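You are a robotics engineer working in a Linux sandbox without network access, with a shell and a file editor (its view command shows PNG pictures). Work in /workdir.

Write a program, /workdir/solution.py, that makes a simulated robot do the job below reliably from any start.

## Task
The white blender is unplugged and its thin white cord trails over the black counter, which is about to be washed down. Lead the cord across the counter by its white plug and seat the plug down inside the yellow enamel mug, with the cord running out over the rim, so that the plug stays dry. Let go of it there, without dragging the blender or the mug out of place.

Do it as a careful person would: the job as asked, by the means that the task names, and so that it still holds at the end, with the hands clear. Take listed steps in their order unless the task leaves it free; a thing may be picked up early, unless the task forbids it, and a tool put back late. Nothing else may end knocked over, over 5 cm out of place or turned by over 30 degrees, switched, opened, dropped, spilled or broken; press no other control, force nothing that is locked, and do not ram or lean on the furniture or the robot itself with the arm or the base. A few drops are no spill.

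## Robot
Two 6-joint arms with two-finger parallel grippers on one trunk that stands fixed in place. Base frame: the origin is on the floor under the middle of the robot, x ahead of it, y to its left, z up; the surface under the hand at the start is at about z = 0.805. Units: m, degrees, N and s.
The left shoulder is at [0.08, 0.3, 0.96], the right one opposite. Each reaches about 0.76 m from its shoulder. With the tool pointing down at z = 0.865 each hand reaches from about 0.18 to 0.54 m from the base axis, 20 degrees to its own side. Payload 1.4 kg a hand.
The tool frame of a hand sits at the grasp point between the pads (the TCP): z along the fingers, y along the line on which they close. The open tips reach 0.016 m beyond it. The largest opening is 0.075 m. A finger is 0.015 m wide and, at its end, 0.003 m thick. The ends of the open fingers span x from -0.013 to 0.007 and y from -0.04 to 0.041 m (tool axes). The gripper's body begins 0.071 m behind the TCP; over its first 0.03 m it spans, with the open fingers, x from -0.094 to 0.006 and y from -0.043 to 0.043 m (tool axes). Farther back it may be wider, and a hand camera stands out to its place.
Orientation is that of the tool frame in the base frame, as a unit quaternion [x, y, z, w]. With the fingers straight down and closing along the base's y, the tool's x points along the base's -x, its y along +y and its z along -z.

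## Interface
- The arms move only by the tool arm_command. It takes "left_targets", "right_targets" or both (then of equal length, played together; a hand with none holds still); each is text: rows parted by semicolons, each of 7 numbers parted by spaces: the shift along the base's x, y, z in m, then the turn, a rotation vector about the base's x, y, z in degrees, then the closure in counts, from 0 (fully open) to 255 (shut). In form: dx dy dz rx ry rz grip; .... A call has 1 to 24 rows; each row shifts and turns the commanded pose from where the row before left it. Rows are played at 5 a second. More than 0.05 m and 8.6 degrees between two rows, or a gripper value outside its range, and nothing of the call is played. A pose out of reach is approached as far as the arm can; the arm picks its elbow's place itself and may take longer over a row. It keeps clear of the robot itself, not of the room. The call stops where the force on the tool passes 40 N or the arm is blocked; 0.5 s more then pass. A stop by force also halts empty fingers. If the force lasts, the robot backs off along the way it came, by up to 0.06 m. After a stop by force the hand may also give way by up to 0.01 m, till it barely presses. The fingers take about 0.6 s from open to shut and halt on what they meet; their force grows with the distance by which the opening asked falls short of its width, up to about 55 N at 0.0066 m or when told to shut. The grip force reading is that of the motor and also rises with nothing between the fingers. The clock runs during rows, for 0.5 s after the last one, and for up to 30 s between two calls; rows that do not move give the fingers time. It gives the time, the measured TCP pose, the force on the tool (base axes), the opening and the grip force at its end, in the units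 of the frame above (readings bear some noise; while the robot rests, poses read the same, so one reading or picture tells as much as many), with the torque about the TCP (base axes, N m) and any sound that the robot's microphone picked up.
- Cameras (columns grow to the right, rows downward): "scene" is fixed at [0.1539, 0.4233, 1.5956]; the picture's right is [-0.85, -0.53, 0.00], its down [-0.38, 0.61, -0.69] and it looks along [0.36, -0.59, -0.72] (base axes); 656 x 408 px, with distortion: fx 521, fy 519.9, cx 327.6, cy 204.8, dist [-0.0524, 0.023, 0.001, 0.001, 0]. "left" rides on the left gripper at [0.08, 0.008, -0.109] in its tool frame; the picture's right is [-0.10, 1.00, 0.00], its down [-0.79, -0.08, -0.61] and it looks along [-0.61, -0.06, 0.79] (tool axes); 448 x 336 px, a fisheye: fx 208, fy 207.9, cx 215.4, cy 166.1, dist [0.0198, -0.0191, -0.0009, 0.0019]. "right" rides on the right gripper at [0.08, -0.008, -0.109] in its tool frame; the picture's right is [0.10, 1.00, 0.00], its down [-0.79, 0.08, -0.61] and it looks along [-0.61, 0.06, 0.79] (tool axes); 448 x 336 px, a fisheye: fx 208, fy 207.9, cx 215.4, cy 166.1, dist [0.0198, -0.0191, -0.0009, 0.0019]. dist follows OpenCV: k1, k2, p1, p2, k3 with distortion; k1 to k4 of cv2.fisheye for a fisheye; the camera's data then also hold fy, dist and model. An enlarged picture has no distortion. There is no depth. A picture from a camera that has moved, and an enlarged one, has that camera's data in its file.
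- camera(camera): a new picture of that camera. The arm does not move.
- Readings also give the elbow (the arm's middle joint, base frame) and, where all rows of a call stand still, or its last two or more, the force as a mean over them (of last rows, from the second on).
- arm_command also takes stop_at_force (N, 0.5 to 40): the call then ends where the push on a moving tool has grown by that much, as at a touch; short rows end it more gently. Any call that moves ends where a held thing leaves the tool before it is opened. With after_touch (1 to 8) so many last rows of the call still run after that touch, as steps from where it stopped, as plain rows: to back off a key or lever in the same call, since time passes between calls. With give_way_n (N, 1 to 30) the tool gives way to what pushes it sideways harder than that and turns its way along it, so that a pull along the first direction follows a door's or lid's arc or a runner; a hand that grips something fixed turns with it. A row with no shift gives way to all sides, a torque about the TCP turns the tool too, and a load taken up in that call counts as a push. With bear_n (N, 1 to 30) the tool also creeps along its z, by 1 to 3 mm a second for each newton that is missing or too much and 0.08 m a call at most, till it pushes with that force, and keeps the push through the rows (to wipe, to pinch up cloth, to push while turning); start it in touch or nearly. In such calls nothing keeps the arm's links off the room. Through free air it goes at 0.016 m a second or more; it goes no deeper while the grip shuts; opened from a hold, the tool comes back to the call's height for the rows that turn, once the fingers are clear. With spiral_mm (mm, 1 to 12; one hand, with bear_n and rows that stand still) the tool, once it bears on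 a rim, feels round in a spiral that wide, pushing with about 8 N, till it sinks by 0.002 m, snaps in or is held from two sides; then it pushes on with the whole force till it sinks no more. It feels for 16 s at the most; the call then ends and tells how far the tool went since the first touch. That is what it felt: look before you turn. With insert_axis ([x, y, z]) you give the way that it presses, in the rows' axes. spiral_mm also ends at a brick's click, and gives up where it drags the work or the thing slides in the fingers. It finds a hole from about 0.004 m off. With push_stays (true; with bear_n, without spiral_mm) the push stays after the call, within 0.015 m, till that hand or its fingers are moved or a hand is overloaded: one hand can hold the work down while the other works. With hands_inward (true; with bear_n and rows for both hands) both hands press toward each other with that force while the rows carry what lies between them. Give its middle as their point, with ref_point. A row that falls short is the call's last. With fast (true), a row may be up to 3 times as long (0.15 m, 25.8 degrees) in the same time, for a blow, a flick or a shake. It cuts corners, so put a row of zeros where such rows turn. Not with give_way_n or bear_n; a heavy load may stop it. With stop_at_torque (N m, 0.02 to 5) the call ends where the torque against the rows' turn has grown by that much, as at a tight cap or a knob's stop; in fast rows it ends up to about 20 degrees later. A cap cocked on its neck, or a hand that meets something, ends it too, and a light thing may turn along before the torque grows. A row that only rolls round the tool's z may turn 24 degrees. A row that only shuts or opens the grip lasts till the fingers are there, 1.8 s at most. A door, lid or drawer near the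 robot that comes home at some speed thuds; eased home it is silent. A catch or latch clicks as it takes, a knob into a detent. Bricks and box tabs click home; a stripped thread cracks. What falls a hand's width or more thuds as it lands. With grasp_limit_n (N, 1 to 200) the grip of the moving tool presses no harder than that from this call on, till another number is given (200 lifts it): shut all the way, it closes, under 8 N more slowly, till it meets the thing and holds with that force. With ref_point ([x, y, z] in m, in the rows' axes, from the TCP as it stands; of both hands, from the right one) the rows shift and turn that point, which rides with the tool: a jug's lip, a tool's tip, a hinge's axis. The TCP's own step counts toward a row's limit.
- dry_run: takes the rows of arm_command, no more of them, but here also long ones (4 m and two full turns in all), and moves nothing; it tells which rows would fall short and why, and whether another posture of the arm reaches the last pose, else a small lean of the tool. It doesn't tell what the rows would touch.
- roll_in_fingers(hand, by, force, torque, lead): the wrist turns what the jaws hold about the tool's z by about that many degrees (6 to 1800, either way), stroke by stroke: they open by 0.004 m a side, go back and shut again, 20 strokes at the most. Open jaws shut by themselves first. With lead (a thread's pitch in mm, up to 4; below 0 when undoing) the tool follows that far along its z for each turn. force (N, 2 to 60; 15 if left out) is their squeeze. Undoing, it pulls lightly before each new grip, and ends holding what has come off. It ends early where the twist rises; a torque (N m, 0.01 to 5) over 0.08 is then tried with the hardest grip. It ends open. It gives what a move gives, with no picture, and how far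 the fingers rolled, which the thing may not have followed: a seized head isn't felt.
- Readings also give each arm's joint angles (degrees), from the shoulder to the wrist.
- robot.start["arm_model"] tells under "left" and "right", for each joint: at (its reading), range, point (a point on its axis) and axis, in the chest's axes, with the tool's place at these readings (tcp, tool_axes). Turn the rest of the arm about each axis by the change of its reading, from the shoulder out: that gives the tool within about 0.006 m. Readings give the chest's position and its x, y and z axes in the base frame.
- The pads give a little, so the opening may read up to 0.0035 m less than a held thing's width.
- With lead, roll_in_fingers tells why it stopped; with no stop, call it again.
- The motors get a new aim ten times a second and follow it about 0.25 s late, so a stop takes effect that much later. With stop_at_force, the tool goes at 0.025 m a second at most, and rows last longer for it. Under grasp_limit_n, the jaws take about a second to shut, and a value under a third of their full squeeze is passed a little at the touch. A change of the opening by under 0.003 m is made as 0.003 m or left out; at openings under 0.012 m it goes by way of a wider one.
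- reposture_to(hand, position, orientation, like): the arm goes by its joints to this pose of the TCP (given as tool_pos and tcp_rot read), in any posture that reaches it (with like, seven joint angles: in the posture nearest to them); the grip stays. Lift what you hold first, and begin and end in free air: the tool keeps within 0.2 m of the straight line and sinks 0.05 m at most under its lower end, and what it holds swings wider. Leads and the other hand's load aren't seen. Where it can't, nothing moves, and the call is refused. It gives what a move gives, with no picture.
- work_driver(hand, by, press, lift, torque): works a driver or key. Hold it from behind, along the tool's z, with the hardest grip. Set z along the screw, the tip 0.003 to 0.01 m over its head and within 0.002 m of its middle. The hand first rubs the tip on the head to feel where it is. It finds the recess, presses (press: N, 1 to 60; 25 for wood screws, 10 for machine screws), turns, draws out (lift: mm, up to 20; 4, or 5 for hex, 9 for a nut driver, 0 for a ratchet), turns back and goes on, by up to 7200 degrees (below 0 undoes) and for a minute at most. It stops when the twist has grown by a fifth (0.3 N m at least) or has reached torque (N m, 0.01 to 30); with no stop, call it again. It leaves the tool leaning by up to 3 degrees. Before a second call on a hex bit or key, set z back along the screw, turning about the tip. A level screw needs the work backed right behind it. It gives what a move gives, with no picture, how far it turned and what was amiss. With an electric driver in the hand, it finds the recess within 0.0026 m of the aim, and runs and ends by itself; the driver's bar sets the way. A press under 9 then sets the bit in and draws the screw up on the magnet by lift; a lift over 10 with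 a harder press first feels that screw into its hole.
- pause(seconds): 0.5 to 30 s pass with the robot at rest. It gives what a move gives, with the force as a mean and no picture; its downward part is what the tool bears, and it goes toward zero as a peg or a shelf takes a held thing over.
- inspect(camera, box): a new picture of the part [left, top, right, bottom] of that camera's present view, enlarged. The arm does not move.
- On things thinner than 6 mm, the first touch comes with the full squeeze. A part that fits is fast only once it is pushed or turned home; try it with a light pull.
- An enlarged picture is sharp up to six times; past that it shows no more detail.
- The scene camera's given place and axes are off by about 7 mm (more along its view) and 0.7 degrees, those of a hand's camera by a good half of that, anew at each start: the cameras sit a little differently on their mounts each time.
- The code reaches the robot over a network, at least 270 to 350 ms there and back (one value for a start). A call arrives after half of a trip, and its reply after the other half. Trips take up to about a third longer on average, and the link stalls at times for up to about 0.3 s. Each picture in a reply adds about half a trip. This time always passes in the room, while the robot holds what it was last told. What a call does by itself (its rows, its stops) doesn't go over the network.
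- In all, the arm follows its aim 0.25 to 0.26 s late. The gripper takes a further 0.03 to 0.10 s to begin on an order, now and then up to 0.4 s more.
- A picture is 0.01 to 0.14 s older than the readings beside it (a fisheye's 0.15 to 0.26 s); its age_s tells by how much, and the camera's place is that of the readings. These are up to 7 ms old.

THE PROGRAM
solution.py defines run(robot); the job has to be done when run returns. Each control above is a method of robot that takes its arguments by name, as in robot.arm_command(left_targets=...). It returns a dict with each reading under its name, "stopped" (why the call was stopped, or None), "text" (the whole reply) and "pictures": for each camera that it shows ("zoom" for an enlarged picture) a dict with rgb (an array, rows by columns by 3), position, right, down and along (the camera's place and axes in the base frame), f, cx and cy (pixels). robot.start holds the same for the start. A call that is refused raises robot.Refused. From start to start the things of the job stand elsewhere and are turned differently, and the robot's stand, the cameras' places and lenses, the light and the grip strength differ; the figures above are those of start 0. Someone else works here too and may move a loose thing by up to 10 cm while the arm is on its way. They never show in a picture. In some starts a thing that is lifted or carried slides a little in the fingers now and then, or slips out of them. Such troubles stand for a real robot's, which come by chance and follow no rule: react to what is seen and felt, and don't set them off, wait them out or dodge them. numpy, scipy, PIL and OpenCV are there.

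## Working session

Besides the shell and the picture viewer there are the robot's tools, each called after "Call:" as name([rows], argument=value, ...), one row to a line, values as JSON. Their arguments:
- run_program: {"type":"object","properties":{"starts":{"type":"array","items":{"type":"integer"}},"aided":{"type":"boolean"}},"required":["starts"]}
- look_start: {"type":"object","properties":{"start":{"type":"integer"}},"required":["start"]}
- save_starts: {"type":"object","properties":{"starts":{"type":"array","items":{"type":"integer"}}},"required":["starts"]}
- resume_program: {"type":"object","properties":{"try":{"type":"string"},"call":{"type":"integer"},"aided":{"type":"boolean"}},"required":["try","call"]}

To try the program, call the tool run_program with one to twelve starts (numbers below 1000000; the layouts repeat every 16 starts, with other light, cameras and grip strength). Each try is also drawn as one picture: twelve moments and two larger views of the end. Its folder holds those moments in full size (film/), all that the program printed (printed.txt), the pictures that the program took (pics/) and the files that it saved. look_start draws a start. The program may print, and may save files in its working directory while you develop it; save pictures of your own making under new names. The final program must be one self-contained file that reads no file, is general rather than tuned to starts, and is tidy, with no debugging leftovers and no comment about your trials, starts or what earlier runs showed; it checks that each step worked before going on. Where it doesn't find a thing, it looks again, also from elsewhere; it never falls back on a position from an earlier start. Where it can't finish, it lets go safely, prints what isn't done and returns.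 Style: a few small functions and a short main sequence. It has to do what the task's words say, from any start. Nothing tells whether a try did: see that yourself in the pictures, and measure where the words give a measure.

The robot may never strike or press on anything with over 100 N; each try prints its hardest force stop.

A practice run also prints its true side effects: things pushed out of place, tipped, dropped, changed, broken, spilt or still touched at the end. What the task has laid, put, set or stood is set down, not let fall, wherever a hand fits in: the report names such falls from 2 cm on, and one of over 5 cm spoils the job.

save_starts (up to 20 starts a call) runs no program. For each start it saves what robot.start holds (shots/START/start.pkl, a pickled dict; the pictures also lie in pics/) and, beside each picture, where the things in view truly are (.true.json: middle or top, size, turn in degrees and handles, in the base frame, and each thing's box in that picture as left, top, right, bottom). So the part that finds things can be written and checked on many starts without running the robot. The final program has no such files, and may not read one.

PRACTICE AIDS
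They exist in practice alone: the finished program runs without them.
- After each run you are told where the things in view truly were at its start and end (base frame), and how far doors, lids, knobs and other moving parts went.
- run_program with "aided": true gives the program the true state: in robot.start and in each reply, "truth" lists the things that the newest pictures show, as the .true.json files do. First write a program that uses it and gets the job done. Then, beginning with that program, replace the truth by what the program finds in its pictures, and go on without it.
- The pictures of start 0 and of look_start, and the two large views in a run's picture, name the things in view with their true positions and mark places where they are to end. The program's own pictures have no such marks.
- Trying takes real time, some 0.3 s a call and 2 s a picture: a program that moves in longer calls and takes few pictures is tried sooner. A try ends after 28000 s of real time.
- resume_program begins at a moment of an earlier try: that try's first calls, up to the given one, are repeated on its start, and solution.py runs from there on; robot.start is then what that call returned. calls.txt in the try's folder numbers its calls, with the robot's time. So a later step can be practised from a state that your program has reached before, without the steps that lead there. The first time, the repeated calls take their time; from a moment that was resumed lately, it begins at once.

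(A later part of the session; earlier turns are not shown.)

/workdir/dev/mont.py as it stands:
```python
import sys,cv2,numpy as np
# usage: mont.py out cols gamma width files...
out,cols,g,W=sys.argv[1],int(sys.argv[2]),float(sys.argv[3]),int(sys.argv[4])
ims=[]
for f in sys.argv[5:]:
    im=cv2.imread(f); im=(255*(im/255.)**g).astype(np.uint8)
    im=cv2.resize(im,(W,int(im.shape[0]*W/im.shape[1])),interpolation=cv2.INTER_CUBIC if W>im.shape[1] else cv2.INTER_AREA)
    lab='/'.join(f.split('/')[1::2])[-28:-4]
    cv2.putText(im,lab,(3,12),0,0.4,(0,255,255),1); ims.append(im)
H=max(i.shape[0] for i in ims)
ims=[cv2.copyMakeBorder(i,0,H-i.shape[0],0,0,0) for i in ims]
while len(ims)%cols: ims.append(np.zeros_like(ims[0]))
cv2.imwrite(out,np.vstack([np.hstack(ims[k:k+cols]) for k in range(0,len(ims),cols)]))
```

```bash
cd /workdir && cat dev/s2.py && cat dev/s3.py
```

```text
# ---------------------------------------------------------------- arm

class Hand:
    """One arm: its readings, its commanded pose, its kinematics and its camera."""

    def __init__(self, robot, side):
        self.robot, self.side = robot, side
        model, joints = robot.start["arm_model"][side], [0, 1, 3, 4, 5, 6]
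        chest = np.array(robot.start["chest position"])
        self.zero, self.limits = (np.array(model[key])[joints] for key in ("at", "range"))
        self.axes = np.array([unit(model["axis"][j]) for j in joints])
        self.pivots = np.array(model["point"])[joints] + chest
        self.home = Pose(np.array(model["tcp"]) + chest, np.array(model["tool_axes"]).T)
        self.read(robot.start)
        self.aim, self.grip = Pose(self.place, self.turn), 0
        self.lens = robot.start["pictures"][side]
        self.mount = {key: self.lens[key] @ self.turn for key in ("right", "down", "along")}
        self.eye, self.eye_error = (self.lens["position"] - self.place) @ self.turn, np.zeros(3)

    def read(self, reply):
        self.place = np.array(reply[self.side + "_tool_pos"])
        self.turn = Rotation.from_quat(reply[self.side + "_tcp_rot"]).as_matrix()
        self.width = reply[self.side + "_grip_width"]

    def own(self, pose):
        """A pose of the base frame, in tool axes."""
        return Pose((pose.place - self.place) @ self.turn, self.turn.T @ pose.turn)

    def pose_at(self, angles):
        turn, shift = np.eye(3), np.zeros(3)
        for step, pivot in zip(rotation(self.axes * (angles - self.zero)[:, None]), self.pivots):
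            shift, turn = shift + turn @ (pivot - step @ pivot), turn @ step
        return Pose(turn @ self.home.place + shift, turn @ self.home.turn)

    def reaches(self, place, turn):
        """Whether the pose can be taken with the elbow well bent and no joint at its stop."""
        def miss(angles):
            pose = self.pose_at(angles)
            return np.r_[1000 * (pose.place - place), 5 * turn_between(pose.turn, turn)]

        low, high = self.limits[:, 0] + [4, 4, 42, 4, 4, 4], self.limits[:, 1] - 4
        return least_squares(miss, self.zero, bounds=(low, high), ftol=1e-3, max_nfev=30).cost < 0.5

    def heading_to(self, place):
        return heading_of(place - self.pivots[0])

    def lean_for(self, place, heading, tilts):
        """The first of these tilts with which the hand gets to a place."""
        for tilt in tilts:
            if self.reaches(place, leaning(heading, tilt)):
                return tilt
        raise OutOfReach(f"{np.round(place, 2)} is out of the {self.side} hand's reach")

    def move(self, place=None, turn=None, opening=None, step=0.03, rest=0, **options):
        """Command a straight move, with at most step metres a row."""
        goal = Pose(self.aim.place if place is None else np.array(place), self.aim.turn if turn is None else turn)
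        if opening is not None:
            self.grip = int(np.clip(round(255 * (1 - opening / 0.075)), 0, 255))
        change = np.r_[goal.place - self.aim.place, turn_between(self.aim.turn, goal.turn)]
        count = int(np.ceil(max(1, np.linalg.norm(change[:3]) / step, np.linalg.norm(change[3:]) / 6)))
        rows = [change / count] * count + [np.zeros(6)] * rest
        for k in range(0, len(rows), 24):
            text = "; ".join(" ".join(f"{x:.5f}" for x in row) + f" {self.grip}" for row in rows[k:k + 24])
            reply = self.robot.arm_command(**{self.side + "_targets": text}, **options)
            self.read(reply)
            if reply["stopped"] or "out of reach" in reply["text"]:
                self.aim = Pose(self.place, self.turn)
                raise Trouble(reply["stopped"] or "the move fell short")
        self.aim = goal

    def travel(self, place, heading, tilt, **options):
        """Move through free air, with more than this tilt if the reach asks for it."""
        self.move(place, leaning(heading, self.lean_for(place, heading, np.r_[tilt, np.arange(tilt + 3, 88, 3)])), **options)

    def rise(self, step=0.02):
        place, turn, _ = self.aim
        if place[2] < CARRY - 0.01:
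            self.travel(at_height(place, CARRY), heading_of(turn[:, 2] - turn[:, 0]), tilt_of(turn), step=step)

    def approach(self, place, way, gaps, turn=None):
        """Come up to a place in stages, each making up for what the soft joints lag.

        It keeps to one direction, since a joint that has to turn back first sticks."""
        lag = None
        for gap in gaps:
            now = np.clip(self.aim.place - self.place, -0.03, 0.03)
            lag = now if lag is None else 0.7 * now + 0.3 * lag
            self.move(place - gap * unit(way) + lag, turn, step=0.008, rest=1)
            log('  appr', gap, (self.place - place + gap * unit(way)) * 1000)

    def picture(self, place=None, span=None):
        """The hand camera's whole view, or an enlarged one of so many metres round a place."""
        if place is None:
            pic = self.robot.camera(camera=self.side)["pictures"][self.side]
        else:
            view = {**self.lens, **{key: self.turn @ axis for key, axis in self.mount.items()},
                    "position": self.place + self.turn @ (self.eye + self.eye_error)}
            size = np.array(view["rgb"].shape[1::-1])
            half = np.clip(0.5 * span * pixels_per_metre(view, place), 20, size[1] / 2)
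            middle = np.clip(project(view, place), half, size - half)
            box = [int(x) for x in np.r_[middle - half, middle + half]]
            pic = self.robot.inspect(camera=self.side, box=box)["pictures"]["zoom"]
        return {**pic, "position": pic["position"] + self.turn @ self.eye_error}


# ---------------------------------------------------------------- finding things

def calibrate(hand):
    """Find where the camera truly sits on the hand, from the fingertips seen before the wall."""
    for y, tilt in ((0.28, 78), (0.33, 88), (0.22, 70)):
        hand.move([0.45, np.copysign(y, hand.pivots[0, 1]), 1.15], leaning(0, tilt), opening=0.075, step=0.045)
        pic = hand.picture(hand.place + hand.turn @ [0.003, 0, 0.005], 0.115)
        pixels = fingertips(pic)
        if len(pixels) == 2:
            tips = [[0.0065, side * (hand.width / 2 + 0.0017), 0.016] for side in (-1, 1)]
            across = [np.eye(3) - np.outer(ray, ray) for ray in rays(pic, pixels) @ hand.turn]
            error = np.linalg.solve(sum(across), sum(a @ tip for a, tip in zip(across, tips))) - hand.eye
            log('cal', hand.side, error * 1000)
            if np.linalg.norm(error) < 0.022:
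                hand.eye_error = error
                return


def see_mug(hand, place, turn=None):
    """The mug's pose, if it stands near this place."""
    pic = hand.picture(place - 0.035 * UP, 0.18)
    mug = fit_mug(pic, place, turn)
    log('mug', mug); keep('mug', pic, place, turn, mug)
    if mug.score > 0.55 and abs(mug.place[2] - COUNTER - MUG_HEIGHT) < 0.045 and mug.turn[2, 2] > 0.97:
        return mug


def mug_in_view(hand):
    pic = hand.picture()
    for place in spots(pic, cv2.morphologyEx(yellow_mask(pic), cv2.MORPH_CLOSE, disc(3)), COUNTER + 0.04, 0.016, 0.06):
        mug = see_mug(hand, place + 0.035 * UP)
        if mug:
            return mug


def see_plug(hand, place, turns, reach):
    """The plug's pose, if it is within reach of this place and turned about as one of these turns."""
    pic = hand.picture(place, 0.11)
    plug = fit_plug(pic, place, turns, reach)
    log('plug', plug); keep('held' if hand.grip == 255 else 'plug', pic, place, (turns, reach), plug)
    if plug.score > 0.65 and abs(plug.place[2] - place[2]) < 0.04:
        return plug


def plug_in_view(hand, mug):
    """The plug's pose, if it is seen lying on the counter."""
    pic = hand.picture()
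    mask = white_mask(pic)
    if mug:
        mask &= ~area_of(pic, np.r_[mug_ring(mug, 0), mug_ring(mug, MUG_HEIGHT)])
    lying = [rotation([0, 0, heading]) @ rotation([roll, 0, 0])
             for heading in range(0, 360, 15) for roll in (0, 90, 180, 240, 300)]
    for place in spots(pic, mask, COUNTER + PLUG_HALF[2], 0.009, 0.024):
        plug = see_plug(hand, place, lying, 0.006)
        if plug and abs(plug.turn[2, 0]) < 0.6:
            return plug


def survey(hand):
    """Look over one part of the counter after another; returns the mug, and the plug if it lies there."""
    mug = plug = None
    for target in ([0.56, -0.04, 1.03], [0.54, 0.17, 1.03], [0.6, -0.16, 1.03], [0.66, 0.06, 1.03], [0.5, 0.03, 1.03]):
        heading = hand.heading_to(target)
        hand.travel(target - 0.13 * toward(heading), heading, 30, opening=0.075, step=0.045)
        mug = mug_in_view(hand) or mug
        plug = plug or plug_in_view(hand, mug)
        if mug and plug:
            break
    if not mug:
        raise OutOfReach("the mug was not found")
    return mug, plug


def find_again(hand, plug, reach):
    plug = see_plug(hand, plug.place, [plug.turn], reach)
    if not plug:
        raise Trouble("the plug is not where it was")
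    return plug


def in_hand(hand, held):
    """Where the plug now sits between the fingers, in tool axes."""
    if hand.width < 0.015:
        raise Trouble("the plug has slipped out")
    turns = [hand.turn @ rotation([0, swing, 0]) @ held.turn for swing in (-30, -15, 0, 15, 30)]
    plug = see_plug(hand, hand.place + hand.turn @ held.place, turns, 0.012)
    if not plug:
        return held
    new = hand.own(plug)
    log('held', new.place * 1000, 'slid', (new.place - held.place) * 1000, turn_between(held.turn, new.turn), hand.width)
    return new


def cord_runs_in(hand, mug):
    """Whether something white leads from the mug's mouth out across its dark rim."""
    pic = hand.picture(mug.place, 0.15)
    labels = cv2.connectedComponents(white_mask(pic))[1]
    mouth, rim = (area_of(pic, mug_ring(mug, 0, radius)) > 0 for radius in (0.03, 0.043))
    beyond = np.isin(labels, labels[mouth]) & (labels > 0) & ~rim
    keep('cord', pic, mug.place, mug.turn, mug); log('cord', beyond.sum() / (0.001 * pixels_per_metre(pic, mug.place)) ** 2)
    return beyond.sum() > (0.003 * pixels_per_metre(pic, mug.place)) ** 2


# ---------------------------------------------------------------- steps

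def park(hand):
    """Take the hand up and out to its own side."""
    hand.rise()
    hand.move([0.36, np.copysign(0.42, hand.pivots[0, 1]), 1.1], leaning(0, 40), step=0.045)


def take_over(hand, hands):
    """Make a hand ready for work, with the other one out of its way."""
    park(hands[hands[0] is hand])
    if not hand.eye_error.any():
        calibrate(hand)
    return hand


def grasp_pose(plug, tilt, turn=None):
    """Tool pose on the cord's half of the block, with the fingers' straight edge passing beside the pins."""
    sides = np.r_[plug.turn.T[1:], -plug.turn.T[1:]]
    up = sides[sides[:, 2].argmax()]
    frame = np.c_[plug.turn[:, 0], np.cross(up, plug.turn[:, 0]), up]
    angle, depth = np.radians(tilt), 0.002
    along = 0.0046 / np.cos(angle) + (PIN_OFFSET + depth) * np.tan(angle)
    turn = frame @ leaning(0, tilt) if turn is None else turn
    return Pose(plug.place + frame @ [along, 0, -depth] + 0.002 * plug.turn[:, 1] - turn @ FINGER_CORNER, turn)


def grasp_tilt(hand, plug):
    """A tilt with which the hand gets to the plug with some reach to spare."""
    for tilt in range(0, 54, 2):
        if hand.reaches(*grasp_pose(plug, tilt)[:2]):
            return max(tilt, min(tilt + 6, 48))
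    raise OutOfReach(f"the plug is out of the {hand.side} hand's reach")


def reach_round(hand, plug):
    """Bring the open fingers round the plug, by sight, and return its pose."""
    heading, tilt = heading_of(plug.turn[:, 0]), grasp_tilt(hand, plug)
    way = unit(1.4 * toward(heading) - UP)
    hand.travel(at_height(plug.place - 0.1 * way, CARRY), heading, tilt, opening=0.075)
    hand.travel(at_height(plug.place, COUNTER + 0.035) - 0.085 * way, heading, tilt)
    plug = find_again(hand, plug, 0.024)
    tilt = grasp_tilt(hand, plug)
    turn = grasp_pose(plug, tilt).turn
    for gaps in [(0.06, 0.04, 0.02), (0.009, 0.001)] + [(0,)] * 6:
        hand.approach(grasp_pose(plug, tilt, turn).place, way, gaps, turn)
        plug = find_again(hand, plug, 0.012)
        miss = hand.own(grasp_pose(plug, tilt, hand.turn)).place
        log('tilt', tilt, 'miss', miss * 1000, 'rot', turn_between(grasp_pose(plug, tilt).turn, hand.turn))
        if (abs(miss) < [0.0022, 0.005, 0.006]).all():
            return plug
    raise Trouble("the fingers did not get round the plug")


def pick_up(hand, plug):
    """Grip the plug that lies between the fingers, lift it, and return its pose in tool axes."""
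    hand.move(opening=0, grasp_limit_n=25, rest=2)
    log('shut', hand.width)
    if not 0.019 < hand.width < 0.037:
        raise Trouble("the fingers did not close on the plug's block")
    held = hand.own(plug)
    hand.move(hand.aim.place + 0.03 * UP, step=0.006)
    held = in_hand(hand, held)
    hand.rise(step=0.012)
    return in_hand(hand, held)


def go_over(hand, mug, tilt):
    """Bring the hand over the mug, following the mug if it has been moved, and return the mug's pose."""
    for _ in range(4):
        heading = hand.heading_to(mug.place)
        place = at_height(mug.place, CARRY) - 0.05 * toward(heading)
        hand.travel(place, heading, tilt, step=0.02)
        seen = see_mug(hand, mug.place)
        if seen and np.linalg.norm((seen.place - mug.place)[:2]) < 0.035:
            return seen
        if not seen:
            hand.travel(place - 0.08 * toward(heading) + 0.02 * UP, heading, 40, step=0.02)
        mug = seen or mug_in_view(hand)
        if not mug:
            break
    raise Trouble("the mug is not where it was")


def deepest_fit(points):
    """The lowest place, from the middle of the rim, at which points carried by the tool keep off the mug's wall."""
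    place = None
    for height in np.arange(0.02, -0.03, -0.002):
        inside = points[points[:, 2] + height < 0.002]
        (x, y), radius = cv2.minEnclosingCircle(np.float32(1000 * inside[:, :2]))
        if place is not None and radius > 30:
            break
        place = np.array([-x / 1000, -y / 1000, height])
    return place


def put_in(hand, held, mug):
    """Lower the plug into the mug nose first, let go and draw back; returns the mug's pose."""
    for _ in range(3):
        mug = go_over(hand, mug, 55)
        heading = hand.heading_to(mug.place)
        turn = leaning(heading, hand.lean_for(mug.place, heading, range(75, 50, -5)))
        hand.move(mug.place + 0.075 * mug.turn[:, 2], mug.turn @ turn, step=0.015)
        held = in_hand(hand, held)
        seen = see_mug(hand, mug.place, mug.turn)
        if seen and np.linalg.norm(seen.place - mug.place) < 0.022:
            break
    else:
        raise Trouble("the mug is not where it was")
    log('again', (seen.place - mug.place) * 1000)
    spot = deepest_fit(np.r_[finger_points(hand.width + 0.008), plug_points(held)] @ turn.T)
    log('spot', spot * 1000)
    hand.approach(seen.place + seen.turn @ spot, -seen.turn[:, 2], (0.06, 0.053, 0.046, 0.034, 0.022, 0.01, 0))
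    snap(hand, 'down')
    hand.move(opening=hand.width + 0.011, rest=3)
    hand.move(hand.aim.place + 0.06 * UP - 0.05 * hand.turn[:, 2], step=0.008)
    snap(hand, 'open', seen.place)
    return seen


def lay_down(hand, place, heading, tilt):
    """Set a plug that is still held back on the counter."""
    if hand.width > 0.015 and hand.place[2] > place[2] + 0.01:
        hand.rise()
        hand.travel(at_height(place, CARRY), heading, tilt, step=0.02)
        turn = leaning(heading, hand.lean_for(place, heading, np.arange(tilt, 58, 2)))
        hand.approach(place + 0.003 * UP, -UP, (0.05, 0.025, 0.01, 0), turn)


def lead_in(hand, plug, mug):
    """Take the plug from the counter into the mug; if that fails, lay it down where it can be taken again."""
    plug = reach_round(hand, plug)
    rest, tilt = hand.place, tilt_of(hand.turn)
    try:
        return put_in(hand, pick_up(hand, plug), mug)
    except Trouble as trouble:
        if isinstance(trouble, OutOfReach):
            rest = rest * [1, 0, 1] - [0.04, 0, 0]
        lay_down(hand, rest, heading_of(plug.turn[:, 0]), tilt)
        raise


def seat(hand, mug):
    """Ease the plug down past the rim with the shut fingertips."""
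    hand.move(opening=0)
    mug = go_over(hand, mug, 35)
    if not cord_runs_in(hand, mug):
        raise OutOfReach("the plug is neither in the mug nor in sight")
    heading = hand.heading_to(mug.place)
    tilt = hand.lean_for(mug.place + 0.03 * UP + 0.015 * toward(heading), heading, range(20, 75, 3))
    turn = mug.turn @ leaning(heading, tilt)
    log('push tilt', tilt_of(turn))
    depth = min(0.037, 0.024 / np.tan(np.radians(tilt)))
    bottom = mug.place - depth * mug.turn[:, 2] - FINGER_CORNER[2] * turn[:, 2]
    hand.move(bottom + (depth + 0.045) * UP, turn, step=0.015)
    hand.approach(bottom, -mug.turn[:, 2], np.linspace(depth + 0.02, 0, 6))
    snap(hand, 'push')
    hand.move(hand.aim.place + (depth + 0.03) * UP, step=0.005)
    mug = go_over(hand, mug, 35)
    snap(hand, 'end', mug.place)
    if not cord_runs_in(hand, mug):
        raise Trouble("the plug has not stayed in the mug")


def let_go(hand):
    with suppress(Trouble):
        hand.move(opening=hand.width + 0.012, rest=3)
        hand.rise(step=0.01)


def run(robot):
    hands = [Hand(robot, "right"), Hand(robot, "left")]
    for _ in range(7):
        hand = hands[0]
        try:
            mug, plug = survey(take_over(hand, hands))
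            if plug:
                mug = lead_in(hand, plug, mug)
            hand = min(hands, key=lambda h: np.linalg.norm(mug.place - h.pivots[0]))
            seat(take_over(hand, hands), mug)
            park(hand)
            print("The plug is in the mug.")
            return
        except (Trouble, robot.Refused) as trouble:
            print("Trying again:", trouble)
            log("TROUBLE", trouble); snap(hand, 'trouble')
            let_go(hand)
            if isinstance(trouble, OutOfReach):
                hands.reverse()
    print("Not done: the plug is not seated in the mug.")
```

```bash
cd /workdir && cat dev/st.py dev/lg.py dev/v.py; ls; ls tries 2>/dev/null | tail -15
```

```text
import sys,re,glob
import numpy as np
for d in sorted(glob.glob(f'runs/{sys.argv[1]}_start*'),key=lambda d:int(d.split('start')[1])):
    L=[re.sub(r'\s+',' ',l.strip()) for l in open(d+'/log.txt')]
    num=lambda s:[float(x) for x in re.findall(r'-?\d+\.?\d*(?:e-?\d+)?',s)]
    sc=lambda k:' '.join(l.split()[-1][1:] for l in L if l.startswith(k+' ['))
    sl=[round(np.linalg.norm(num(l.split('slid')[1])[:3])) for l in L if l.startswith('held')]
    T=[num(l) for l in L if l.startswith('tilt')]
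    print(d[5:].replace('_start','/'),'P',sc('plug'),'M',sc('mug'),'tilt',T and int(T[-1][0]),len(T),T and T[-1][1:4],'slid',sl,'ag',[round(np.linalg.norm(num(l))) for l in L if l.startswith('again')],'cord',[round(num(l)[0]) for l in L if l.startswith('cord')],[l[8:50] for l in L if l.startswith('TROUBLE')])
import sys,re
# usage: lg.py run first last
L=open(f'runs/{sys.argv[1]}/log.txt').read().splitlines(); out=[]
for l in L:
    l=re.sub(r'\s+',' ',l.strip()).replace('[ ','[').replace(' ]',']').replace('. ',' ').replace('.]',']')
    if l.startswith('appr'):
        l=l.split(' ',2)[2]
        if out and out[-1].startswith('A'): out[-1]+=l
        else: out.append('A'+l)
    else: out.append(l)
a,b=(int(x) for x in (sys.argv[2:4] or (0,999)))
print('\n'.join(out[a:b]))
import glob,json,os,sys
# usage: v.py cols scene|hand run:idx,idx ...
out=[]
for a in sys.argv[3:]:
    r,_,ix=a.partition(':')
    fs=sorted(glob.glob(f'runs/{r}/pics/*zoom.png'))
    fs=[f for f in fs if (json.load(open(f[:-4]+'.json'))['position'][2]>1.28)==(sys.argv[2]=='scene')]
    out+=[fs[int(i)] for i in ix.split(',') if -len(fs)<=int(i)<len(fs)] if ix else fs
os.system(f'python3 dev/mont.py viz/a.png {sys.argv[1]} 0.65 {1500//int(sys.argv[1])} '+' '.join(out))
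dev
pics
runs
shots
solution.py
start0
viz
```

Call:
run_program(starts=[110,111,200,201,202,203,204,205,206,207], aided=true)

```text
start 110: the program ran to its end; ended at 95 s after 61 calls; force stops 0; side effects: none; picture: runs/023_start110/film.png
truly, at the start (base frame, m): blender plug middle [0.6, -0.103, 0.822], turned 95.0 degrees; enamel mug middle [0.527, 0.13, 0.845], turned 8.0 degrees; corner cupboard door bolt middle [0.422, 0.26, 0.657], slid to 0.0 (shut 0.0, open 0.03); slice of bread middle [0.499, -0.52, 0.825]; slice of bread middle [0.499, -0.52, 0.812]; corner cupboard latch middle [0.42, 0.183, 0.604], turned to -0.0 degrees (shut 0.0, open 90.0); coffee maker switch middle [0.75, 0.264, 0.821], turned to -12.0 degrees (shut -12.0, open 12.0); aluminium beaker middle [0.57, -0.635, 0.86], turned -90.0 degrees; sandwich press switch middle [0.679, -0.58, 0.833], turned to -7.0 degrees (shut -7.0, open 7.0); coffee carafe middle [0.812, 0.261, 0.904], turned -144.0 degrees; sandwich press plate middle [0.793, -0.47, 0.898], turned to -0.0 degrees (shut 0.0, open 100.0); blender dial middle [0.753, 0.051, 0.872], turned to 0.0 degrees (shut 0.0, open 100.0)
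truly, at the end (base frame, m): blender plug middle [0.51, 0.144, 0.851], turned -146.0 degrees; enamel mug middle [0.529, 0.133, 0.845], turned -1.0 degrees; slice of bread middle [0.499, -0.52, 0.825]; slice of bread middle [0.499, -0.52, 0.812]; aluminium beaker middle [0.57, -0.635, 0.86], turned -90.0 degrees; aluminium beaker middle [0.56, -0.72, 0.86], turned -90.0 degrees; sandwich press switch middle [0.679, -0.58, 0.833], turned to -7.0 degrees (shut -7.0, open 7.0)
truly, parts that move: corner cupboard door bolt slides from 0 (shut) to 30 (open) mm: 0 at the start, 0 to 0 on the way, 0 at the end; corner cupboard latch turns from 0 (shut) to 90 (open) degrees: -0 at the start, -0 to -0 on the way, -0 at the end; coffee maker switch turns from -12 (shut) to 12 (open) degrees: -12 at the start, -12 to -12 on the way, -12 at the end; sandwich press switch turns from -7 (shut) to 7 (open) degrees: -7 at the start, -7 to -7 on the way, -7 at the end; sandwich press plate turns from 0 (shut) to 100 (open) degrees: -0 at the start, -0 to -0 on the way, -0 at the end; blender dial turns from 0 (shut) to 100 (open) degrees: 0 at the start, 0 to 0 on the way, 0 at the end; blender rotor turns from 0 (shut) to 360 (open) degrees: 0 at the start, 0 to 0 on the way, 0 at the end; coffee maker lid turns from 0 (shut) to 93 (open) degrees: -0 at the start, -0 to -0 on the way, -0 at the end
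The plug is in the mug.

start 111: the program ran to its end; ended at 96 s after 61 calls; force stops 0; side effects: none; picture: runs/023_start111/film.png
truly, at the start (base frame, m): blender plug middle [0.6, -0.053, 0.822], turned 95.0 degrees; enamel mug middle [0.488, 0.057, 0.845], turned -129.0 degrees; slice of bread middle [0.499, -0.47, 0.825]; slice of bread middle [0.499, -0.47, 0.812]; corner cupboard door bolt middle [0.422, 0.31, 0.657], slid to 0.0 (shut 0.0, open 0.03); corner cupboard latch middle [0.42, 0.233, 0.604], turned to -0.0 degrees (shut 0.0, open 90.0); aluminium beaker middle [0.57, -0.585, 0.86], turned -90.0 degrees; coffee maker switch middle [0.75, 0.314, 0.821], turned to -12.0 degrees (shut -12.0, open 12.0); sandwich press switch middle [0.679, -0.53, 0.833], turned to -7.0 degrees (shut -7.0, open 7.0); aluminium beaker middle [0.56, -0.67, 0.86], turned -90.0 degrees; blender dial middle [0.753, 0.101, 0.872], turned to 0.0 degrees (shut 0.0, open 100.0); sandwich press plate middle [0.793, -0.42, 0.898], turned to -0.0 degrees (shut 0.0, open 100.0); coffee carafe middle [0.812, 0.311, 0.904], turned -144.0 degrees; sandwich press middle [0.816, -0.42, 0.839], turned -90.0 degrees
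truly, at the end (base frame, m): blender plug middle [0.495, 0.084, 0.854], turned -134.0 degrees; enamel mug middle [0.487, 0.062, 0.845], turned -134.0 degrees; slice of bread middle [0.499, -0.47, 0.825]; slice of bread middle [0.499, -0.47, 0.812]; aluminium beaker middle [0.57, -0.585, 0.86], turned -90.0 degrees; aluminium beaker middle [0.56, -0.67, 0.86], turned -90.0 degrees; sandwich press switch middle [0.679, -0.53, 0.833], turned to -7.0 degrees (shut -7.0, open 7.0)
truly, parts that move: corner cupboard door bolt slides from 0 (shut) to 30 (open) mm: 0 at the start, 0 to 0 on the way, 0 at the end; corner cupboard latch turns from 0 (shut) to 90 (open) degrees: -0 at the start, -0 to -0 on the way, -0 at the end; coffee maker switch turns from -12 (shut) to 12 (open) degrees: -12 at the start, -12 to -12 on the way, -12 at the end; sandwich press switch turns from -7 (shut) to 7 (open) degrees: -7 at the start, -7 to -7 on the way, -7 at the end; blender dial turns from 0 (shut) to 100 (open) degrees: 0 at the start, 0 to 0 on the way, 0 at the end; sandwich press plate turns from 0 (shut) to 100 (open) degrees: -0 at the start, -0 to -0 on the way, -0 at the end; blender rotor turns from 0 (shut) to 360 (open) degrees: 0 at the start, 0 to 0 on the way, 0 at the end; coffee maker lid turns from 0 (shut) to 93 (open) degrees: -0 at the start, -0 to -0 on the way, -0 at the end
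The plug is in the mug.

start 200: the program ran to its end; ended at 98 s after 62 calls; force stops 0; side effects: none; picture: runs/023_start200/film.png
truly, at the start (base frame, m): blender plug middle [0.55, -0.102, 0.822], turned -78.0 degrees; enamel mug middle [0.613, -0.001, 0.845], turned -134.0 degrees; slice of bread middle [0.449, -0.52, 0.825]; corner cupboard door bolt middle [0.372, 0.26, 0.657], slid to 0.0 (shut 0.0, open 0.03); slice of bread middle [0.449, -0.52, 0.812]; corner cupboard latch middle [0.37, 0.183, 0.604], turned to -0.0 degrees (shut 0.0, open 90.0); coffee maker switch middle [0.7, 0.264, 0.821], turned to -12.0 degrees (shut -12.0, open 12.0); aluminium beaker middle [0.52, -0.635, 0.86], turned -90.0 degrees; sandwich press switch middle [0.629, -0.58, 0.833], turned to -7.0 degrees (shut -7.0, open 7.0); coffee carafe middle [0.762, 0.261, 0.904], turned -144.0 degrees; sandwich press plate middle [0.743, -0.47, 0.898], turned to -0.0 degrees (shut 0.0, open 100.0); blender dial middle [0.703, 0.051, 0.872], turned to 0.0 degrees (shut 0.0, open 100.0); sandwich press middle [0.766, -0.47, 0.839], turned -90.0 degrees; aluminium beaker middle [0.51, -0.72, 0.86], turned -90.0 degrees; blender cord middle [0.71, -0.004, 0.831]; coffee maker middle [0.81, 0.279, 0.955], turned -82.0 degrees
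truly, at the end (base frame, m): blender plug middle [0.624, 0.004, 0.833], turned 153.0 degrees; enamel mug middle [0.611, -0.002, 0.845], turned -136.0 degrees; slice of bread middle [0.449, -0.52, 0.825]; slice of bread middle [0.449, -0.52, 0.812]; aluminium beaker middle [0.52, -0.635, 0.86], turned -90.0 degrees; aluminium beaker middle [0.51, -0.72, 0.86], turned -90.0 degrees; sandwich press switch middle [0.629, -0.58, 0.833], turned to -7.0 degrees (shut -7.0, open 7.0); sandwich press plate middle [0.743, -0.47, 0.898], turned to -0.0 degrees (shut 0.0, open 100.0); lid middle [0.795, 0.497, 1.155], turned -84.0 degrees
truly, parts that move: corner cupboard door bolt slides from 0 (shut) to 30 (open) mm: 0 at the start, 0 to 0 on the way, 0 at the end; corner cupboard latch turns from 0 (shut) to 90 (open) degrees: -0 at the start, -0 to -0 on the way, -0 at the end; coffee maker switch turns from -12 (shut) to 12 (open) degrees: -12 at the start, -12 to -12 on the way, -12 at the end; sandwich press switch turns from -7 (shut) to 7 (open) degrees: -7 at the start, -7 to -7 on the way, -7 at the end; sandwich press plate turns from 0 (shut) to 100 (open) degrees: -0 at the start, -0 to -0 on the way, -0 at the end; blender dial turns from 0 (shut) to 100 (open) degrees: 0 at the start, 0 to 0 on the way, 0 at the end; blender rotor turns from 0 (shut) to 360 (open) degrees: 0 at the start, 0 to 0 on the way, 0 at the end; coffee maker lid turns from 0 (shut) to 93 (open) degrees: -0 at the start, -0 to -0 on the way, -0 at the end
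The plug is in the mug.

start 201: the program ran to its end; ended at 98 s after 61 calls; force stops 0; side effects: none; picture: runs/023_start201/film.png
truly, at the start (base frame, m): blender plug middle [0.55, -0.053, 0.822], turned 95.0 degrees; enamel mug middle [0.533, 0.211, 0.845], turned -43.0 degrees; slice of bread middle [0.449, -0.47, 0.825]; slice of bread middle [0.449, -0.47, 0.812]; corner cupboard door bolt middle [0.372, 0.31, 0.657], slid to 0.0 (shut 0.0, open 0.03); corner cupboard latch middle [0.37, 0.233, 0.604], turned to -0.0 degrees (shut 0.0, open 90.0); coffee maker switch middle [0.7, 0.314, 0.821], turned to -12.0 degrees (shut -12.0, open 12.0); aluminium beaker middle [0.52, -0.585, 0.86], turned -90.0 degrees; sandwich press switch middle [0.629, -0.53, 0.833], turned to -7.0 degrees (shut -7.0, open 7.0); sandwich press plate middle [0.743, -0.42, 0.898], turned to -0.0 degrees (shut 0.0, open 100.0); blender dial middle [0.703, 0.101, 0.872], turned to 0.0 degrees (shut 0.0, open 100.0); coffee carafe middle [0.762, 0.311, 0.904], turned -144.0 degrees; sandwich press middle [0.766, -0.42, 0.839], turned -90.0 degrees; aluminium beaker middle [0.51, -0.67, 0.86], turned -90.0 degrees; coffee maker middle [0.81, 0.329, 0.955], turned -82.0 degrees; blender cord middle [0.79, -0.108, 0.815]
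truly, at the end (base frame, m): blender plug middle [0.519, 0.237, 0.848], turned -161.0 degrees; enamel mug middle [0.532, 0.213, 0.845], turned -48.0 degrees; slice of bread middle [0.449, -0.47, 0.825]; slice of bread middle [0.449, -0.47, 0.812]; aluminium beaker middle [0.52, -0.585, 0.86], turned -90.0 degrees; aluminium beaker middle [0.51, -0.67, 0.86], turned -90.0 degrees; sandwich press switch middle [0.629, -0.53, 0.833], turned to -7.0 degrees (shut -7.0, open 7.0); sandwich press plate middle [0.743, -0.42, 0.898], turned to -0.0 degrees (shut 0.0, open 100.0); corner cupboard door bolt middle [0.372, 0.31, 0.657], slid to 0.0 (shut 0.0, open 0.03); coffee maker switch middle [0.7, 0.314, 0.821], turned to -12.0 degrees (shut -12.0, open 12.0)
truly, parts that move: corner cupboard door bolt slides from 0 (shut) to 30 (open) mm: 0 at the start, 0 to 0 on the way, 0 at the end; corner cupboard latch turns from 0 (shut) to 90 (open) degrees: -0 at the start, -0 to -0 on the way, -0 at the end; coffee maker switch turns from -12 (shut) to 12 (open) degrees: -12 at the start, -12 to -12 on the way, -12 at the end; sandwich press switch turns from -7 (shut) to 7 (open) degrees: -7 at the start, -7 to -7 on the way, -7 at the end; sandwich press plate turns from 0 (shut) to 100 (open) degrees: -0 at the start, -0 to -0 on the way, -0 at the end; blender dial turns from 0 (shut) to 100 (open) degrees: 0 at the start, 0 to 0 on the way, 0 at the end; blender rotor turns from 0 (shut) to 360 (open) degrees: 0 at the start, 0 to 0 on the way, 0 at the end; coffee maker lid turns from 0 (shut) to 93 (open) degrees: -0 at the start, -0 to -0 on the way, -0 at the end
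The plug is in the mug.

start 202: the program ran to its end; ended at 93 s after 62 calls; force stops 0; side effects: none; picture: runs/023_start202/film.png
truly, at the start (base frame, m): blender plug middle [0.6, -0.103, 0.822], turned 81.0 degrees; enamel mug middle [0.621, 0.059, 0.845], turned 42.0 degrees; corner cupboard door bolt middle [0.422, 0.26, 0.657], slid to 0.0 (shut 0.0, open 0.03); slice of bread middle [0.499, -0.52, 0.825]; slice of bread middle [0.499, -0.52, 0.812]; corner cupboard latch middle [0.42, 0.183, 0.604], turned to -0.0 degrees (shut 0.0, open 90.0); aluminium beaker middle [0.57, -0.635, 0.86], turned -90.0 degrees; sandwich press switch middle [0.679, -0.58, 0.833], turned to -7.0 degrees (shut -7.0, open 7.0); coffee carafe middle [0.812, 0.261, 0.904], turned -144.0 degrees; sandwich press plate middle [0.793, -0.47, 0.898], turned to -0.0 degrees (shut 0.0, open 100.0); blender dial middle [0.753, 0.051, 0.872], turned to 0.0 degrees (shut 0.0, open 100.0)
truly, at the end (base frame, m): blender plug middle [0.601, 0.061, 0.839], turned -164.0 degrees; enamel mug middle [0.621, 0.06, 0.845], turned 39.0 degrees; slice of bread middle [0.499, -0.52, 0.825]; slice of bread middle [0.499, -0.52, 0.812]; aluminium beaker middle [0.57, -0.635, 0.86], turned -90.0 degrees; aluminium beaker middle [0.56, -0.72, 0.86], turned -90.0 degrees
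truly, parts that move: corner cupboard door bolt slides from 0 (shut) to 30 (open) mm: 0 at the start, 0 to 0 on the way, 0 at the end; corner cupboard latch turns from 0 (shut) to 90 (open) degrees: -0 at the start, -0 to -0 on the way, -0 at the end; sandwich press switch turns from -7 (shut) to 7 (open) degrees: -7 at the start, -7 to -7 on the way, -7 at the end; sandwich press plate turns from 0 (shut) to 100 (open) degrees: -0 at the start, -0 to -0 on the way, -0 at the end; blender dial turns from 0 (shut) to 100 (open) degrees: 0 at the start, 0 to 0 on the way, 0 at the end; blender rotor turns from 0 (shut) to 360 (open) degrees: 0 at the start, 0 to 0 on the way, 0 at the end; coffee maker lid turns from 0 (shut) to 93 (open) degrees: -0 at the start, -0 to -0 on the way, -0 at the end; coffee maker switch turns from -12 (shut) to 12 (open) degrees: -12 at the start, -12 to -12 on the way, -12 at the end
The plug is in the mug.

start 203: the program ran to its end; ended at 91 s after 61 calls; force stops 0; side effects: none; picture: runs/023_start203/film.png
truly, at the start (base frame, m): blender plug middle [0.6, -0.153, 0.822], turned 95.0 degrees; enamel mug middle [0.582, 0.065, 0.845], turned -102.0 degrees; corner cupboard door bolt middle [0.422, 0.21, 0.657], slid to 0.0 (shut 0.0, open 0.03); slice of bread middle [0.499, -0.57, 0.825]; slice of bread middle [0.499, -0.57, 0.812]; corner cupboard latch middle [0.42, 0.133, 0.604], turned to -0.0 degrees (shut 0.0, open 90.0); coffee maker switch middle [0.75, 0.214, 0.821], turned to -12.0 degrees (shut -12.0, open 12.0); aluminium beaker middle [0.57, -0.685, 0.86], turned -90.0 degrees; coffee carafe middle [0.812, 0.211, 0.904], turned -144.0 degrees; sandwich press switch middle [0.679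, -0.63, 0.833], turned to -7.0 degrees (shut -7.0, open 7.0)
truly, at the end (base frame, m): blender plug middle [0.587, 0.098, 0.853], turned -163.0 degrees; enamel mug middle [0.58, 0.069, 0.845], turned -106.0 degrees; slice of bread middle [0.499, -0.57, 0.825]; slice of bread middle [0.499, -0.57, 0.812]; aluminium beaker middle [0.57, -0.685, 0.86], turned -90.0 degrees
truly, parts that move: corner cupboard door bolt slides from 0 (shut) to 30 (open) mm: 0 at the start, 0 to 0 on the way, 0 at the end; corner cupboard latch turns from 0 (shut) to 90 (open) degrees: -0 at the start, -0 to -0 on the way, -0 at the end; coffee maker switch turns from -12 (shut) to 12 (open) degrees: -12 at the start, -12 to -12 on the way, -12 at the end; sandwich press switch turns from -7 (shut) to 7 (open) degrees: -7 at the start, -7 to -7 on the way, -7 at the end; blender dial turns from 0 (shut) to 100 (open) degrees: 0 at the start, 0 to 0 on the way, 0 at the end; blender rotor turns from 0 (shut) to 360 (open) degrees: 0 at the start, 0 to 0 on the way, 0 at the end; sandwich press plate turns from 0 (shut) to 100 (open) degrees: -0 at the start, -0 to -0 on the way, -0 at the end; coffee maker lid turns from 0 (shut) to 93 (open) degrees: -0 at the start, -0 to -0 on the way, -0 at the end
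The plug is in the mug.

start 204: the program ran to its end; ended at 95 s after 61 calls; force stops 0; side effects: none; picture: runs/023_start204/film.png
truly, at the start (base frame, m): blender plug middle [0.55, -0.053, 0.822], turned 95.0 degrees; enamel mug middle [0.461, 0.229, 0.845], turned -158.0 degrees; slice of bread middle [0.449, -0.47, 0.825]; slice of bread middle [0.449, -0.47, 0.812]; corner cupboard door bolt middle [0.372, 0.31, 0.657], slid to 0.0 (shut 0.0, open 0.03); corner cupboard latch middle [0.37, 0.233, 0.604], turned to -0.0 degrees (shut 0.0, open 90.0); aluminium beaker middle [0.52, -0.585, 0.86], turned -90.0 degrees; coffee maker switch middle [0.7, 0.314, 0.821], turned to -12.0 degrees (shut -12.0, open 12.0); sandwich press switch middle [0.629, -0.53, 0.833], turned to -7.0 degrees (shut -7.0, open 7.0); blender dial middle [0.703, 0.101, 0.872], turned to 0.0 degrees (shut 0.0, open 100.0); sandwich press plate middle [0.743, -0.42, 0.898], turned to -0.0 degrees (shut 0.0, open 100.0); coffee carafe middle [0.762, 0.311, 0.904], turned -144.0 degrees; aluminium beaker middle [0.51, -0.67, 0.86], turned -90.0 degrees; sandwich press middle [0.766, -0.42, 0.839], turned -90.0 degrees; coffee maker middle [0.81, 0.329, 0.955], turned -82.0 degrees; blender middle [0.8, 0.115, 0.893], turned -82.0 degrees
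truly, at the end (base frame, m): blender plug middle [0.471, 0.251, 0.845], turned -158.0 degrees; enamel mug middle [0.46, 0.232, 0.845], turned -161.0 degrees; slice of bread middle [0.449, -0.47, 0.825]; slice of bread middle [0.449, -0.47, 0.812]; aluminium beaker middle [0.52, -0.585, 0.86], turned -90.0 degrees; aluminium beaker middle [0.51, -0.67, 0.86], turned -90.0 degrees; sandwich press switch middle [0.629, -0.53, 0.833], turned to -7.0 degrees (shut -7.0, open 7.0); sandwich press plate middle [0.743, -0.42, 0.898], turned to -0.0 degrees (shut 0.0, open 100.0)
truly, parts that move: corner cupboard door bolt slides from 0 (shut) to 30 (open) mm: 0 at the start, 0 to 0 on the way, 0 at the end; corner cupboard latch turns from 0 (shut) to 90 (open) degrees: -0 at the start, -0 to -0 on the way, -0 at the end; coffee maker switch turns from -12 (shut) to 12 (open) degrees: -12 at the start, -12 to -12 on the way, -12 at the end; sandwich press switch turns from -7 (shut) to 7 (open) degrees: -7 at the start, -7 to -7 on the way, -7 at the end; blender dial turns from 0 (shut) to 100 (open) degrees: 0 at the start, 0 to 0 on the way, 0 at the end; sandwich press plate turns from 0 (shut) to 100 (open) degrees: -0 at the start, -0 to -0 on the way, -0 at the end; blender rotor turns from 0 (shut) to 360 (open) degrees: 0 at the start, 0 to 0 on the way, 0 at the end; coffee maker lid turns from 0 (shut) to 93 (open) degrees: -0 at the start, -0 to -0 on the way, -0 at the end
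The plug is in the mug.

start 205: the program ran to its end; ended at 84 s after 59 calls; force stops 0; side effects: none; picture: runs/023_start205/film.png
truly, at the start (base frame, m): blender plug middle [0.65, -0.153, 0.822], turned 81.0 degrees; enamel mug middle [0.682, -0.041, 0.845], turned -26.0 degrees; corner cupboard door bolt middle [0.472, 0.21, 0.657], slid to 0.0 (shut 0.0, open 0.03); slice of bread middle [0.549, -0.57, 0.825]; slice of bread middle [0.549, -0.57, 0.812]; corner cupboard latch middle [0.47, 0.133, 0.604], turned to -0.0 degrees (shut 0.0, open 90.0); coffee maker switch middle [0.8, 0.214, 0.821], turned to -12.0 degrees (shut -12.0, open 12.0); aluminium beaker middle [0.62, -0.685, 0.86], turned -90.0 degrees
truly, at the end (base frame, m): blender plug middle [0.657, -0.022, 0.84], turned -161.0 degrees; enamel mug middle [0.68, -0.041, 0.845], turned -27.0 degrees; slice of bread middle [0.549, -0.57, 0.825]; slice of bread middle [0.549, -0.57, 0.812]; aluminium beaker middle [0.62, -0.685, 0.86], turned -90.0 degrees
truly, parts that move: corner cupboard door bolt slides from 0 (shut) to 30 (open) mm: 0 at the start, 0 to 0 on the way, 0 at the end; corner cupboard latch turns from 0 (shut) to 90 (open) degrees: -0 at the start, -0 to -0 on the way, -0 at the end; coffee maker switch turns from -12 (shut) to 12 (open) degrees: -12 at the start, -12 to -12 on the way, -12 at the end; blender dial turns from 0 (shut) to 100 (open) degrees: 0 at the start, 0 to 0 on the way, 0 at the end; blender rotor turns from 0 (shut) to 360 (open) degrees: 0 at the start, 0 to 0 on the way, 0 at the end; sandwich press plate turns from 0 (shut) to 100 (open) degrees: -0 at the start, -0 to -0 on the way, -0 at the end; coffee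 maker lid turns from 0 (shut) to 93 (open) degrees: -0 at the start, -0 to -0 on the way, -0 at the end
The plug is in the mug.

start 206: the program ran to its end; ended at 98 s after 61 calls; force stops 0; side effects: none; picture: runs/023_start206/film.png
truly, at the start (base frame, m): blender plug middle [0.6, -0.103, 0.822], turned 95.0 degrees; enamel mug middle [0.527, 0.13, 0.845], turned 8.0 degrees; corner cupboard door bolt middle [0.422, 0.26, 0.657], slid to 0.0 (shut 0.0, open 0.03); slice of bread middle [0.499, -0.52, 0.825]; slice of bread middle [0.499, -0.52, 0.812]; corner cupboard latch middle [0.42, 0.183, 0.604], turned to -0.0 degrees (shut 0.0, open 90.0); coffee maker switch middle [0.75, 0.264, 0.821], turned to -12.0 degrees (shut -12.0, open 12.0); aluminium beaker middle [0.57, -0.635, 0.86], turned -90.0 degrees; sandwich press switch middle [0.679, -0.58, 0.833], turned to -7.0 degrees (shut -7.0, open 7.0); coffee carafe middle [0.812, 0.261, 0.904], turned -144.0 degrees; sandwich press plate middle [0.793, -0.47, 0.898], turned to -0.0 degrees (shut 0.0, open 100.0); blender dial middle [0.753, 0.051, 0.872], turned to 0.0 degrees (shut 0.0, open 100.0)
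truly, at the end (base frame, m): blender plug middle [0.509, 0.144, 0.851], turned -148.0 degrees; enamel mug middle [0.528, 0.133, 0.845], turned -1.0 degrees; slice of bread middle [0.499, -0.52, 0.825]; slice of bread middle [0.499, -0.52, 0.812]; aluminium beaker middle [0.57, -0.635, 0.86], turned -90.0 degrees; aluminium beaker middle [0.56, -0.72, 0.86], turned -90.0 degrees; sandwich press switch middle [0.679, -0.58, 0.833], turned to -7.0 degrees (shut -7.0, open 7.0)
truly, parts that move: corner cupboard door bolt slides from 0 (shut) to 30 (open) mm: 0 at the start, 0 to 0 on the way, 0 at the end; corner cupboard latch turns from 0 (shut) to 90 (open) degrees: -0 at the start, -0 to -0 on the way, -0 at the end; coffee maker switch turns from -12 (shut) to 12 (open) degrees: -12 at the start, -12 to -12 on the way, -12 at the end; sandwich press switch turns from -7 (shut) to 7 (open) degrees: -7 at the start, -7 to -7 on the way, -7 at the end; sandwich press plate turns from 0 (shut) to 100 (open) degrees: -0 at the start, -0 to -0 on the way, -0 at the end; blender dial turns from 0 (shut) to 100 (open) degrees: 0 at the start, 0 to 0 on the way, 0 at the end; blender rotor turns from 0 (shut) to 360 (open) degrees: 0 at the start, 0 to 0 on the way, 0 at the end; coffee maker lid turns from 0 (shut) to 93 (open) degrees: -0 at the start, -0 to -0 on the way, -0 at the end
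The plug is in the mug.

start 207: the program ran to its end; ended at 95 s after 61 calls; force stops 0; side effects: none; picture: runs/023_start207/film.png
truly, at the start (base frame, m): blender plug middle [0.6, -0.053, 0.822], turned 95.0 degrees; enamel mug middle [0.488, 0.057, 0.845], turned -129.0 degrees; slice of bread middle [0.499, -0.47, 0.825]; slice of bread middle [0.499, -0.47, 0.812]; corner cupboard door bolt middle [0.422, 0.31, 0.657], slid to 0.0 (shut 0.0, open 0.03); corner cupboard latch middle [0.42, 0.233, 0.604], turned to -0.0 degrees (shut 0.0, open 90.0); aluminium beaker middle [0.57, -0.585, 0.86], turned -90.0 degrees; coffee maker switch middle [0.75, 0.314, 0.821], turned to -12.0 degrees (shut -12.0, open 12.0); sandwich press switch middle [0.679, -0.53, 0.833], turned to -7.0 degrees (shut -7.0, open 7.0); aluminium beaker middle [0.56, -0.67, 0.86], turned -90.0 degrees; blender dial middle [0.753, 0.101, 0.872], turned to 0.0 degrees (shut 0.0, open 100.0); sandwich press plate middle [0.793, -0.42, 0.898], turned to -0.0 degrees (shut 0.0, open 100.0); coffee carafe middle [0.812, 0.311, 0.904], turned -144.0 degrees; sandwich press middle [0.816, -0.42, 0.839], turned -90.0 degrees
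truly, at the end (base frame, m): blender plug middle [0.496, 0.086, 0.856], turned -135.0 degrees; enamel mug middle [0.487, 0.063, 0.845], turned -135.0 degrees; slice of bread middle [0.499, -0.47, 0.825]; slice of bread middle [0.499, -0.47, 0.812]; aluminium beaker middle [0.57, -0.585, 0.86], turned -90.0 degrees; aluminium beaker middle [0.56, -0.67, 0.86], turned -90.0 degrees; sandwich press switch middle [0.679, -0.53, 0.833], turned to -7.0 degrees (shut -7.0, open 7.0)
truly, parts that move: corner cupboard door bolt slides from 0 (shut) to 30 (open) mm: 0 at the start, 0 to 0 on the way, 0 at the end; corner cupboard latch turns from 0 (shut) to 90 (open) degrees: -0 at the start, -0 to -0 on the way, -0 at the end; coffee maker switch turns from -12 (shut) to 12 (open) degrees: -12 at the start, -12 to -12 on the way, -12 at the end; sandwich press switch turns from -7 (shut) to 7 (open) degrees: -7 at the start, -7 to -7 on the way, -7 at the end; blender dial turns from 0 (shut) to 100 (open) degrees: 0 at the start, 0 to 0 on the way, 0 at the end; sandwich press plate turns from 0 (shut) to 100 (open) degrees: -0 at the start, -0 to -0 on the way, -0 at the end; blender rotor turns from 0 (shut) to 360 (open) degrees: 0 at the start, 0 to 0 on the way, 0 at the end; coffee maker lid turns from 0 (shut) to 93 (open) degrees: -0 at the start, -0 to -0 on the way, -0 at the end
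The plug is in the mug.
```

```bash
cd /workdir && python3 dev/st.py 023; python3 dev/v.py 3 scene 023_start111:-1 023_start207:-1 023_start203:-1 023_start110:-1 023_start201:-1 023_start204:-1
```

```text
023/110 P .95 .98 .99 .97 .96 .94 .66 M .93 .95 .86 .92 .92 tilt 34 2 [1.1, 0.8, 1.4] slid [1, 3, 3] ag [4] cord [441, 446] []
023/111 P .96 .93 .99 .95 .97 .88 .60 M .92 .96 .80 .93 .92 tilt 38 2 [1.0, -0.7, 0.0] slid [2, 2] ag [2] cord [255, 59] []
023/200 P .95 .98 .98 .98 .97 .94 .80 M .86 .95 .83 .91 .92 tilt 24 2 [-1.0, 0.9, 0.3] slid [1, 1, 2] ag [5] cord [5199, 5881] []
023/201 P .94 .99 .97 .93 .96 .95 .65 M .91 .93 .97 .92 .91 tilt 26 2 [0.6, -0.1, 0.9] slid [1, 1, 10] ag [2] cord [417, 395] []
023/202 P .96 .98 .92 .89 .97 .91 .83 M .93 .95 .84 .89 .89 tilt 36 2 [-1.4, 0.4, 1.1] slid [1, 1, 2] ag [6] cord [519, 520] []
023/203 P .97 .98 .95 .93 .96 .95 .82 M .88 .91 .76 .91 .93 tilt 32 2 [0.0, 0.8, 0.4] slid [1, 1, 2] ag [3] cord [370, 340] []
023/204 P .94 .98 .95 .93 .98 .94 .61 M .91 .89 .62 .87 .86 tilt 28 2 [-0.9, 1.2, 0.3] slid [0, 1] ag [6] cord [365, 391] []
023/205 P .98 .98 .91 .92 .97 .82 .92 M .92 .96 .61 .92 .93 tilt 42 2 [1.9, 0.1, 3.1] slid [2, 1, 2] ag [7] cord [4561, 5007] []
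023/206 P .96 .98 .99 .96 .97 .88 .66 M .92 .96 .93 .91 .92 tilt 34 2 [0.7, 1.3, 1.9] slid [2, 1, 7] ag [4] cord [587, 524] []
023/207 P .95 .92 .99 .96 .98 .80 .66 M .92 .96 .96 .91 .91 tilt 38 2 [1.6, -1.0, 0.5] slid [1, 1, 2] ag [2] cord [39, 45] []
```

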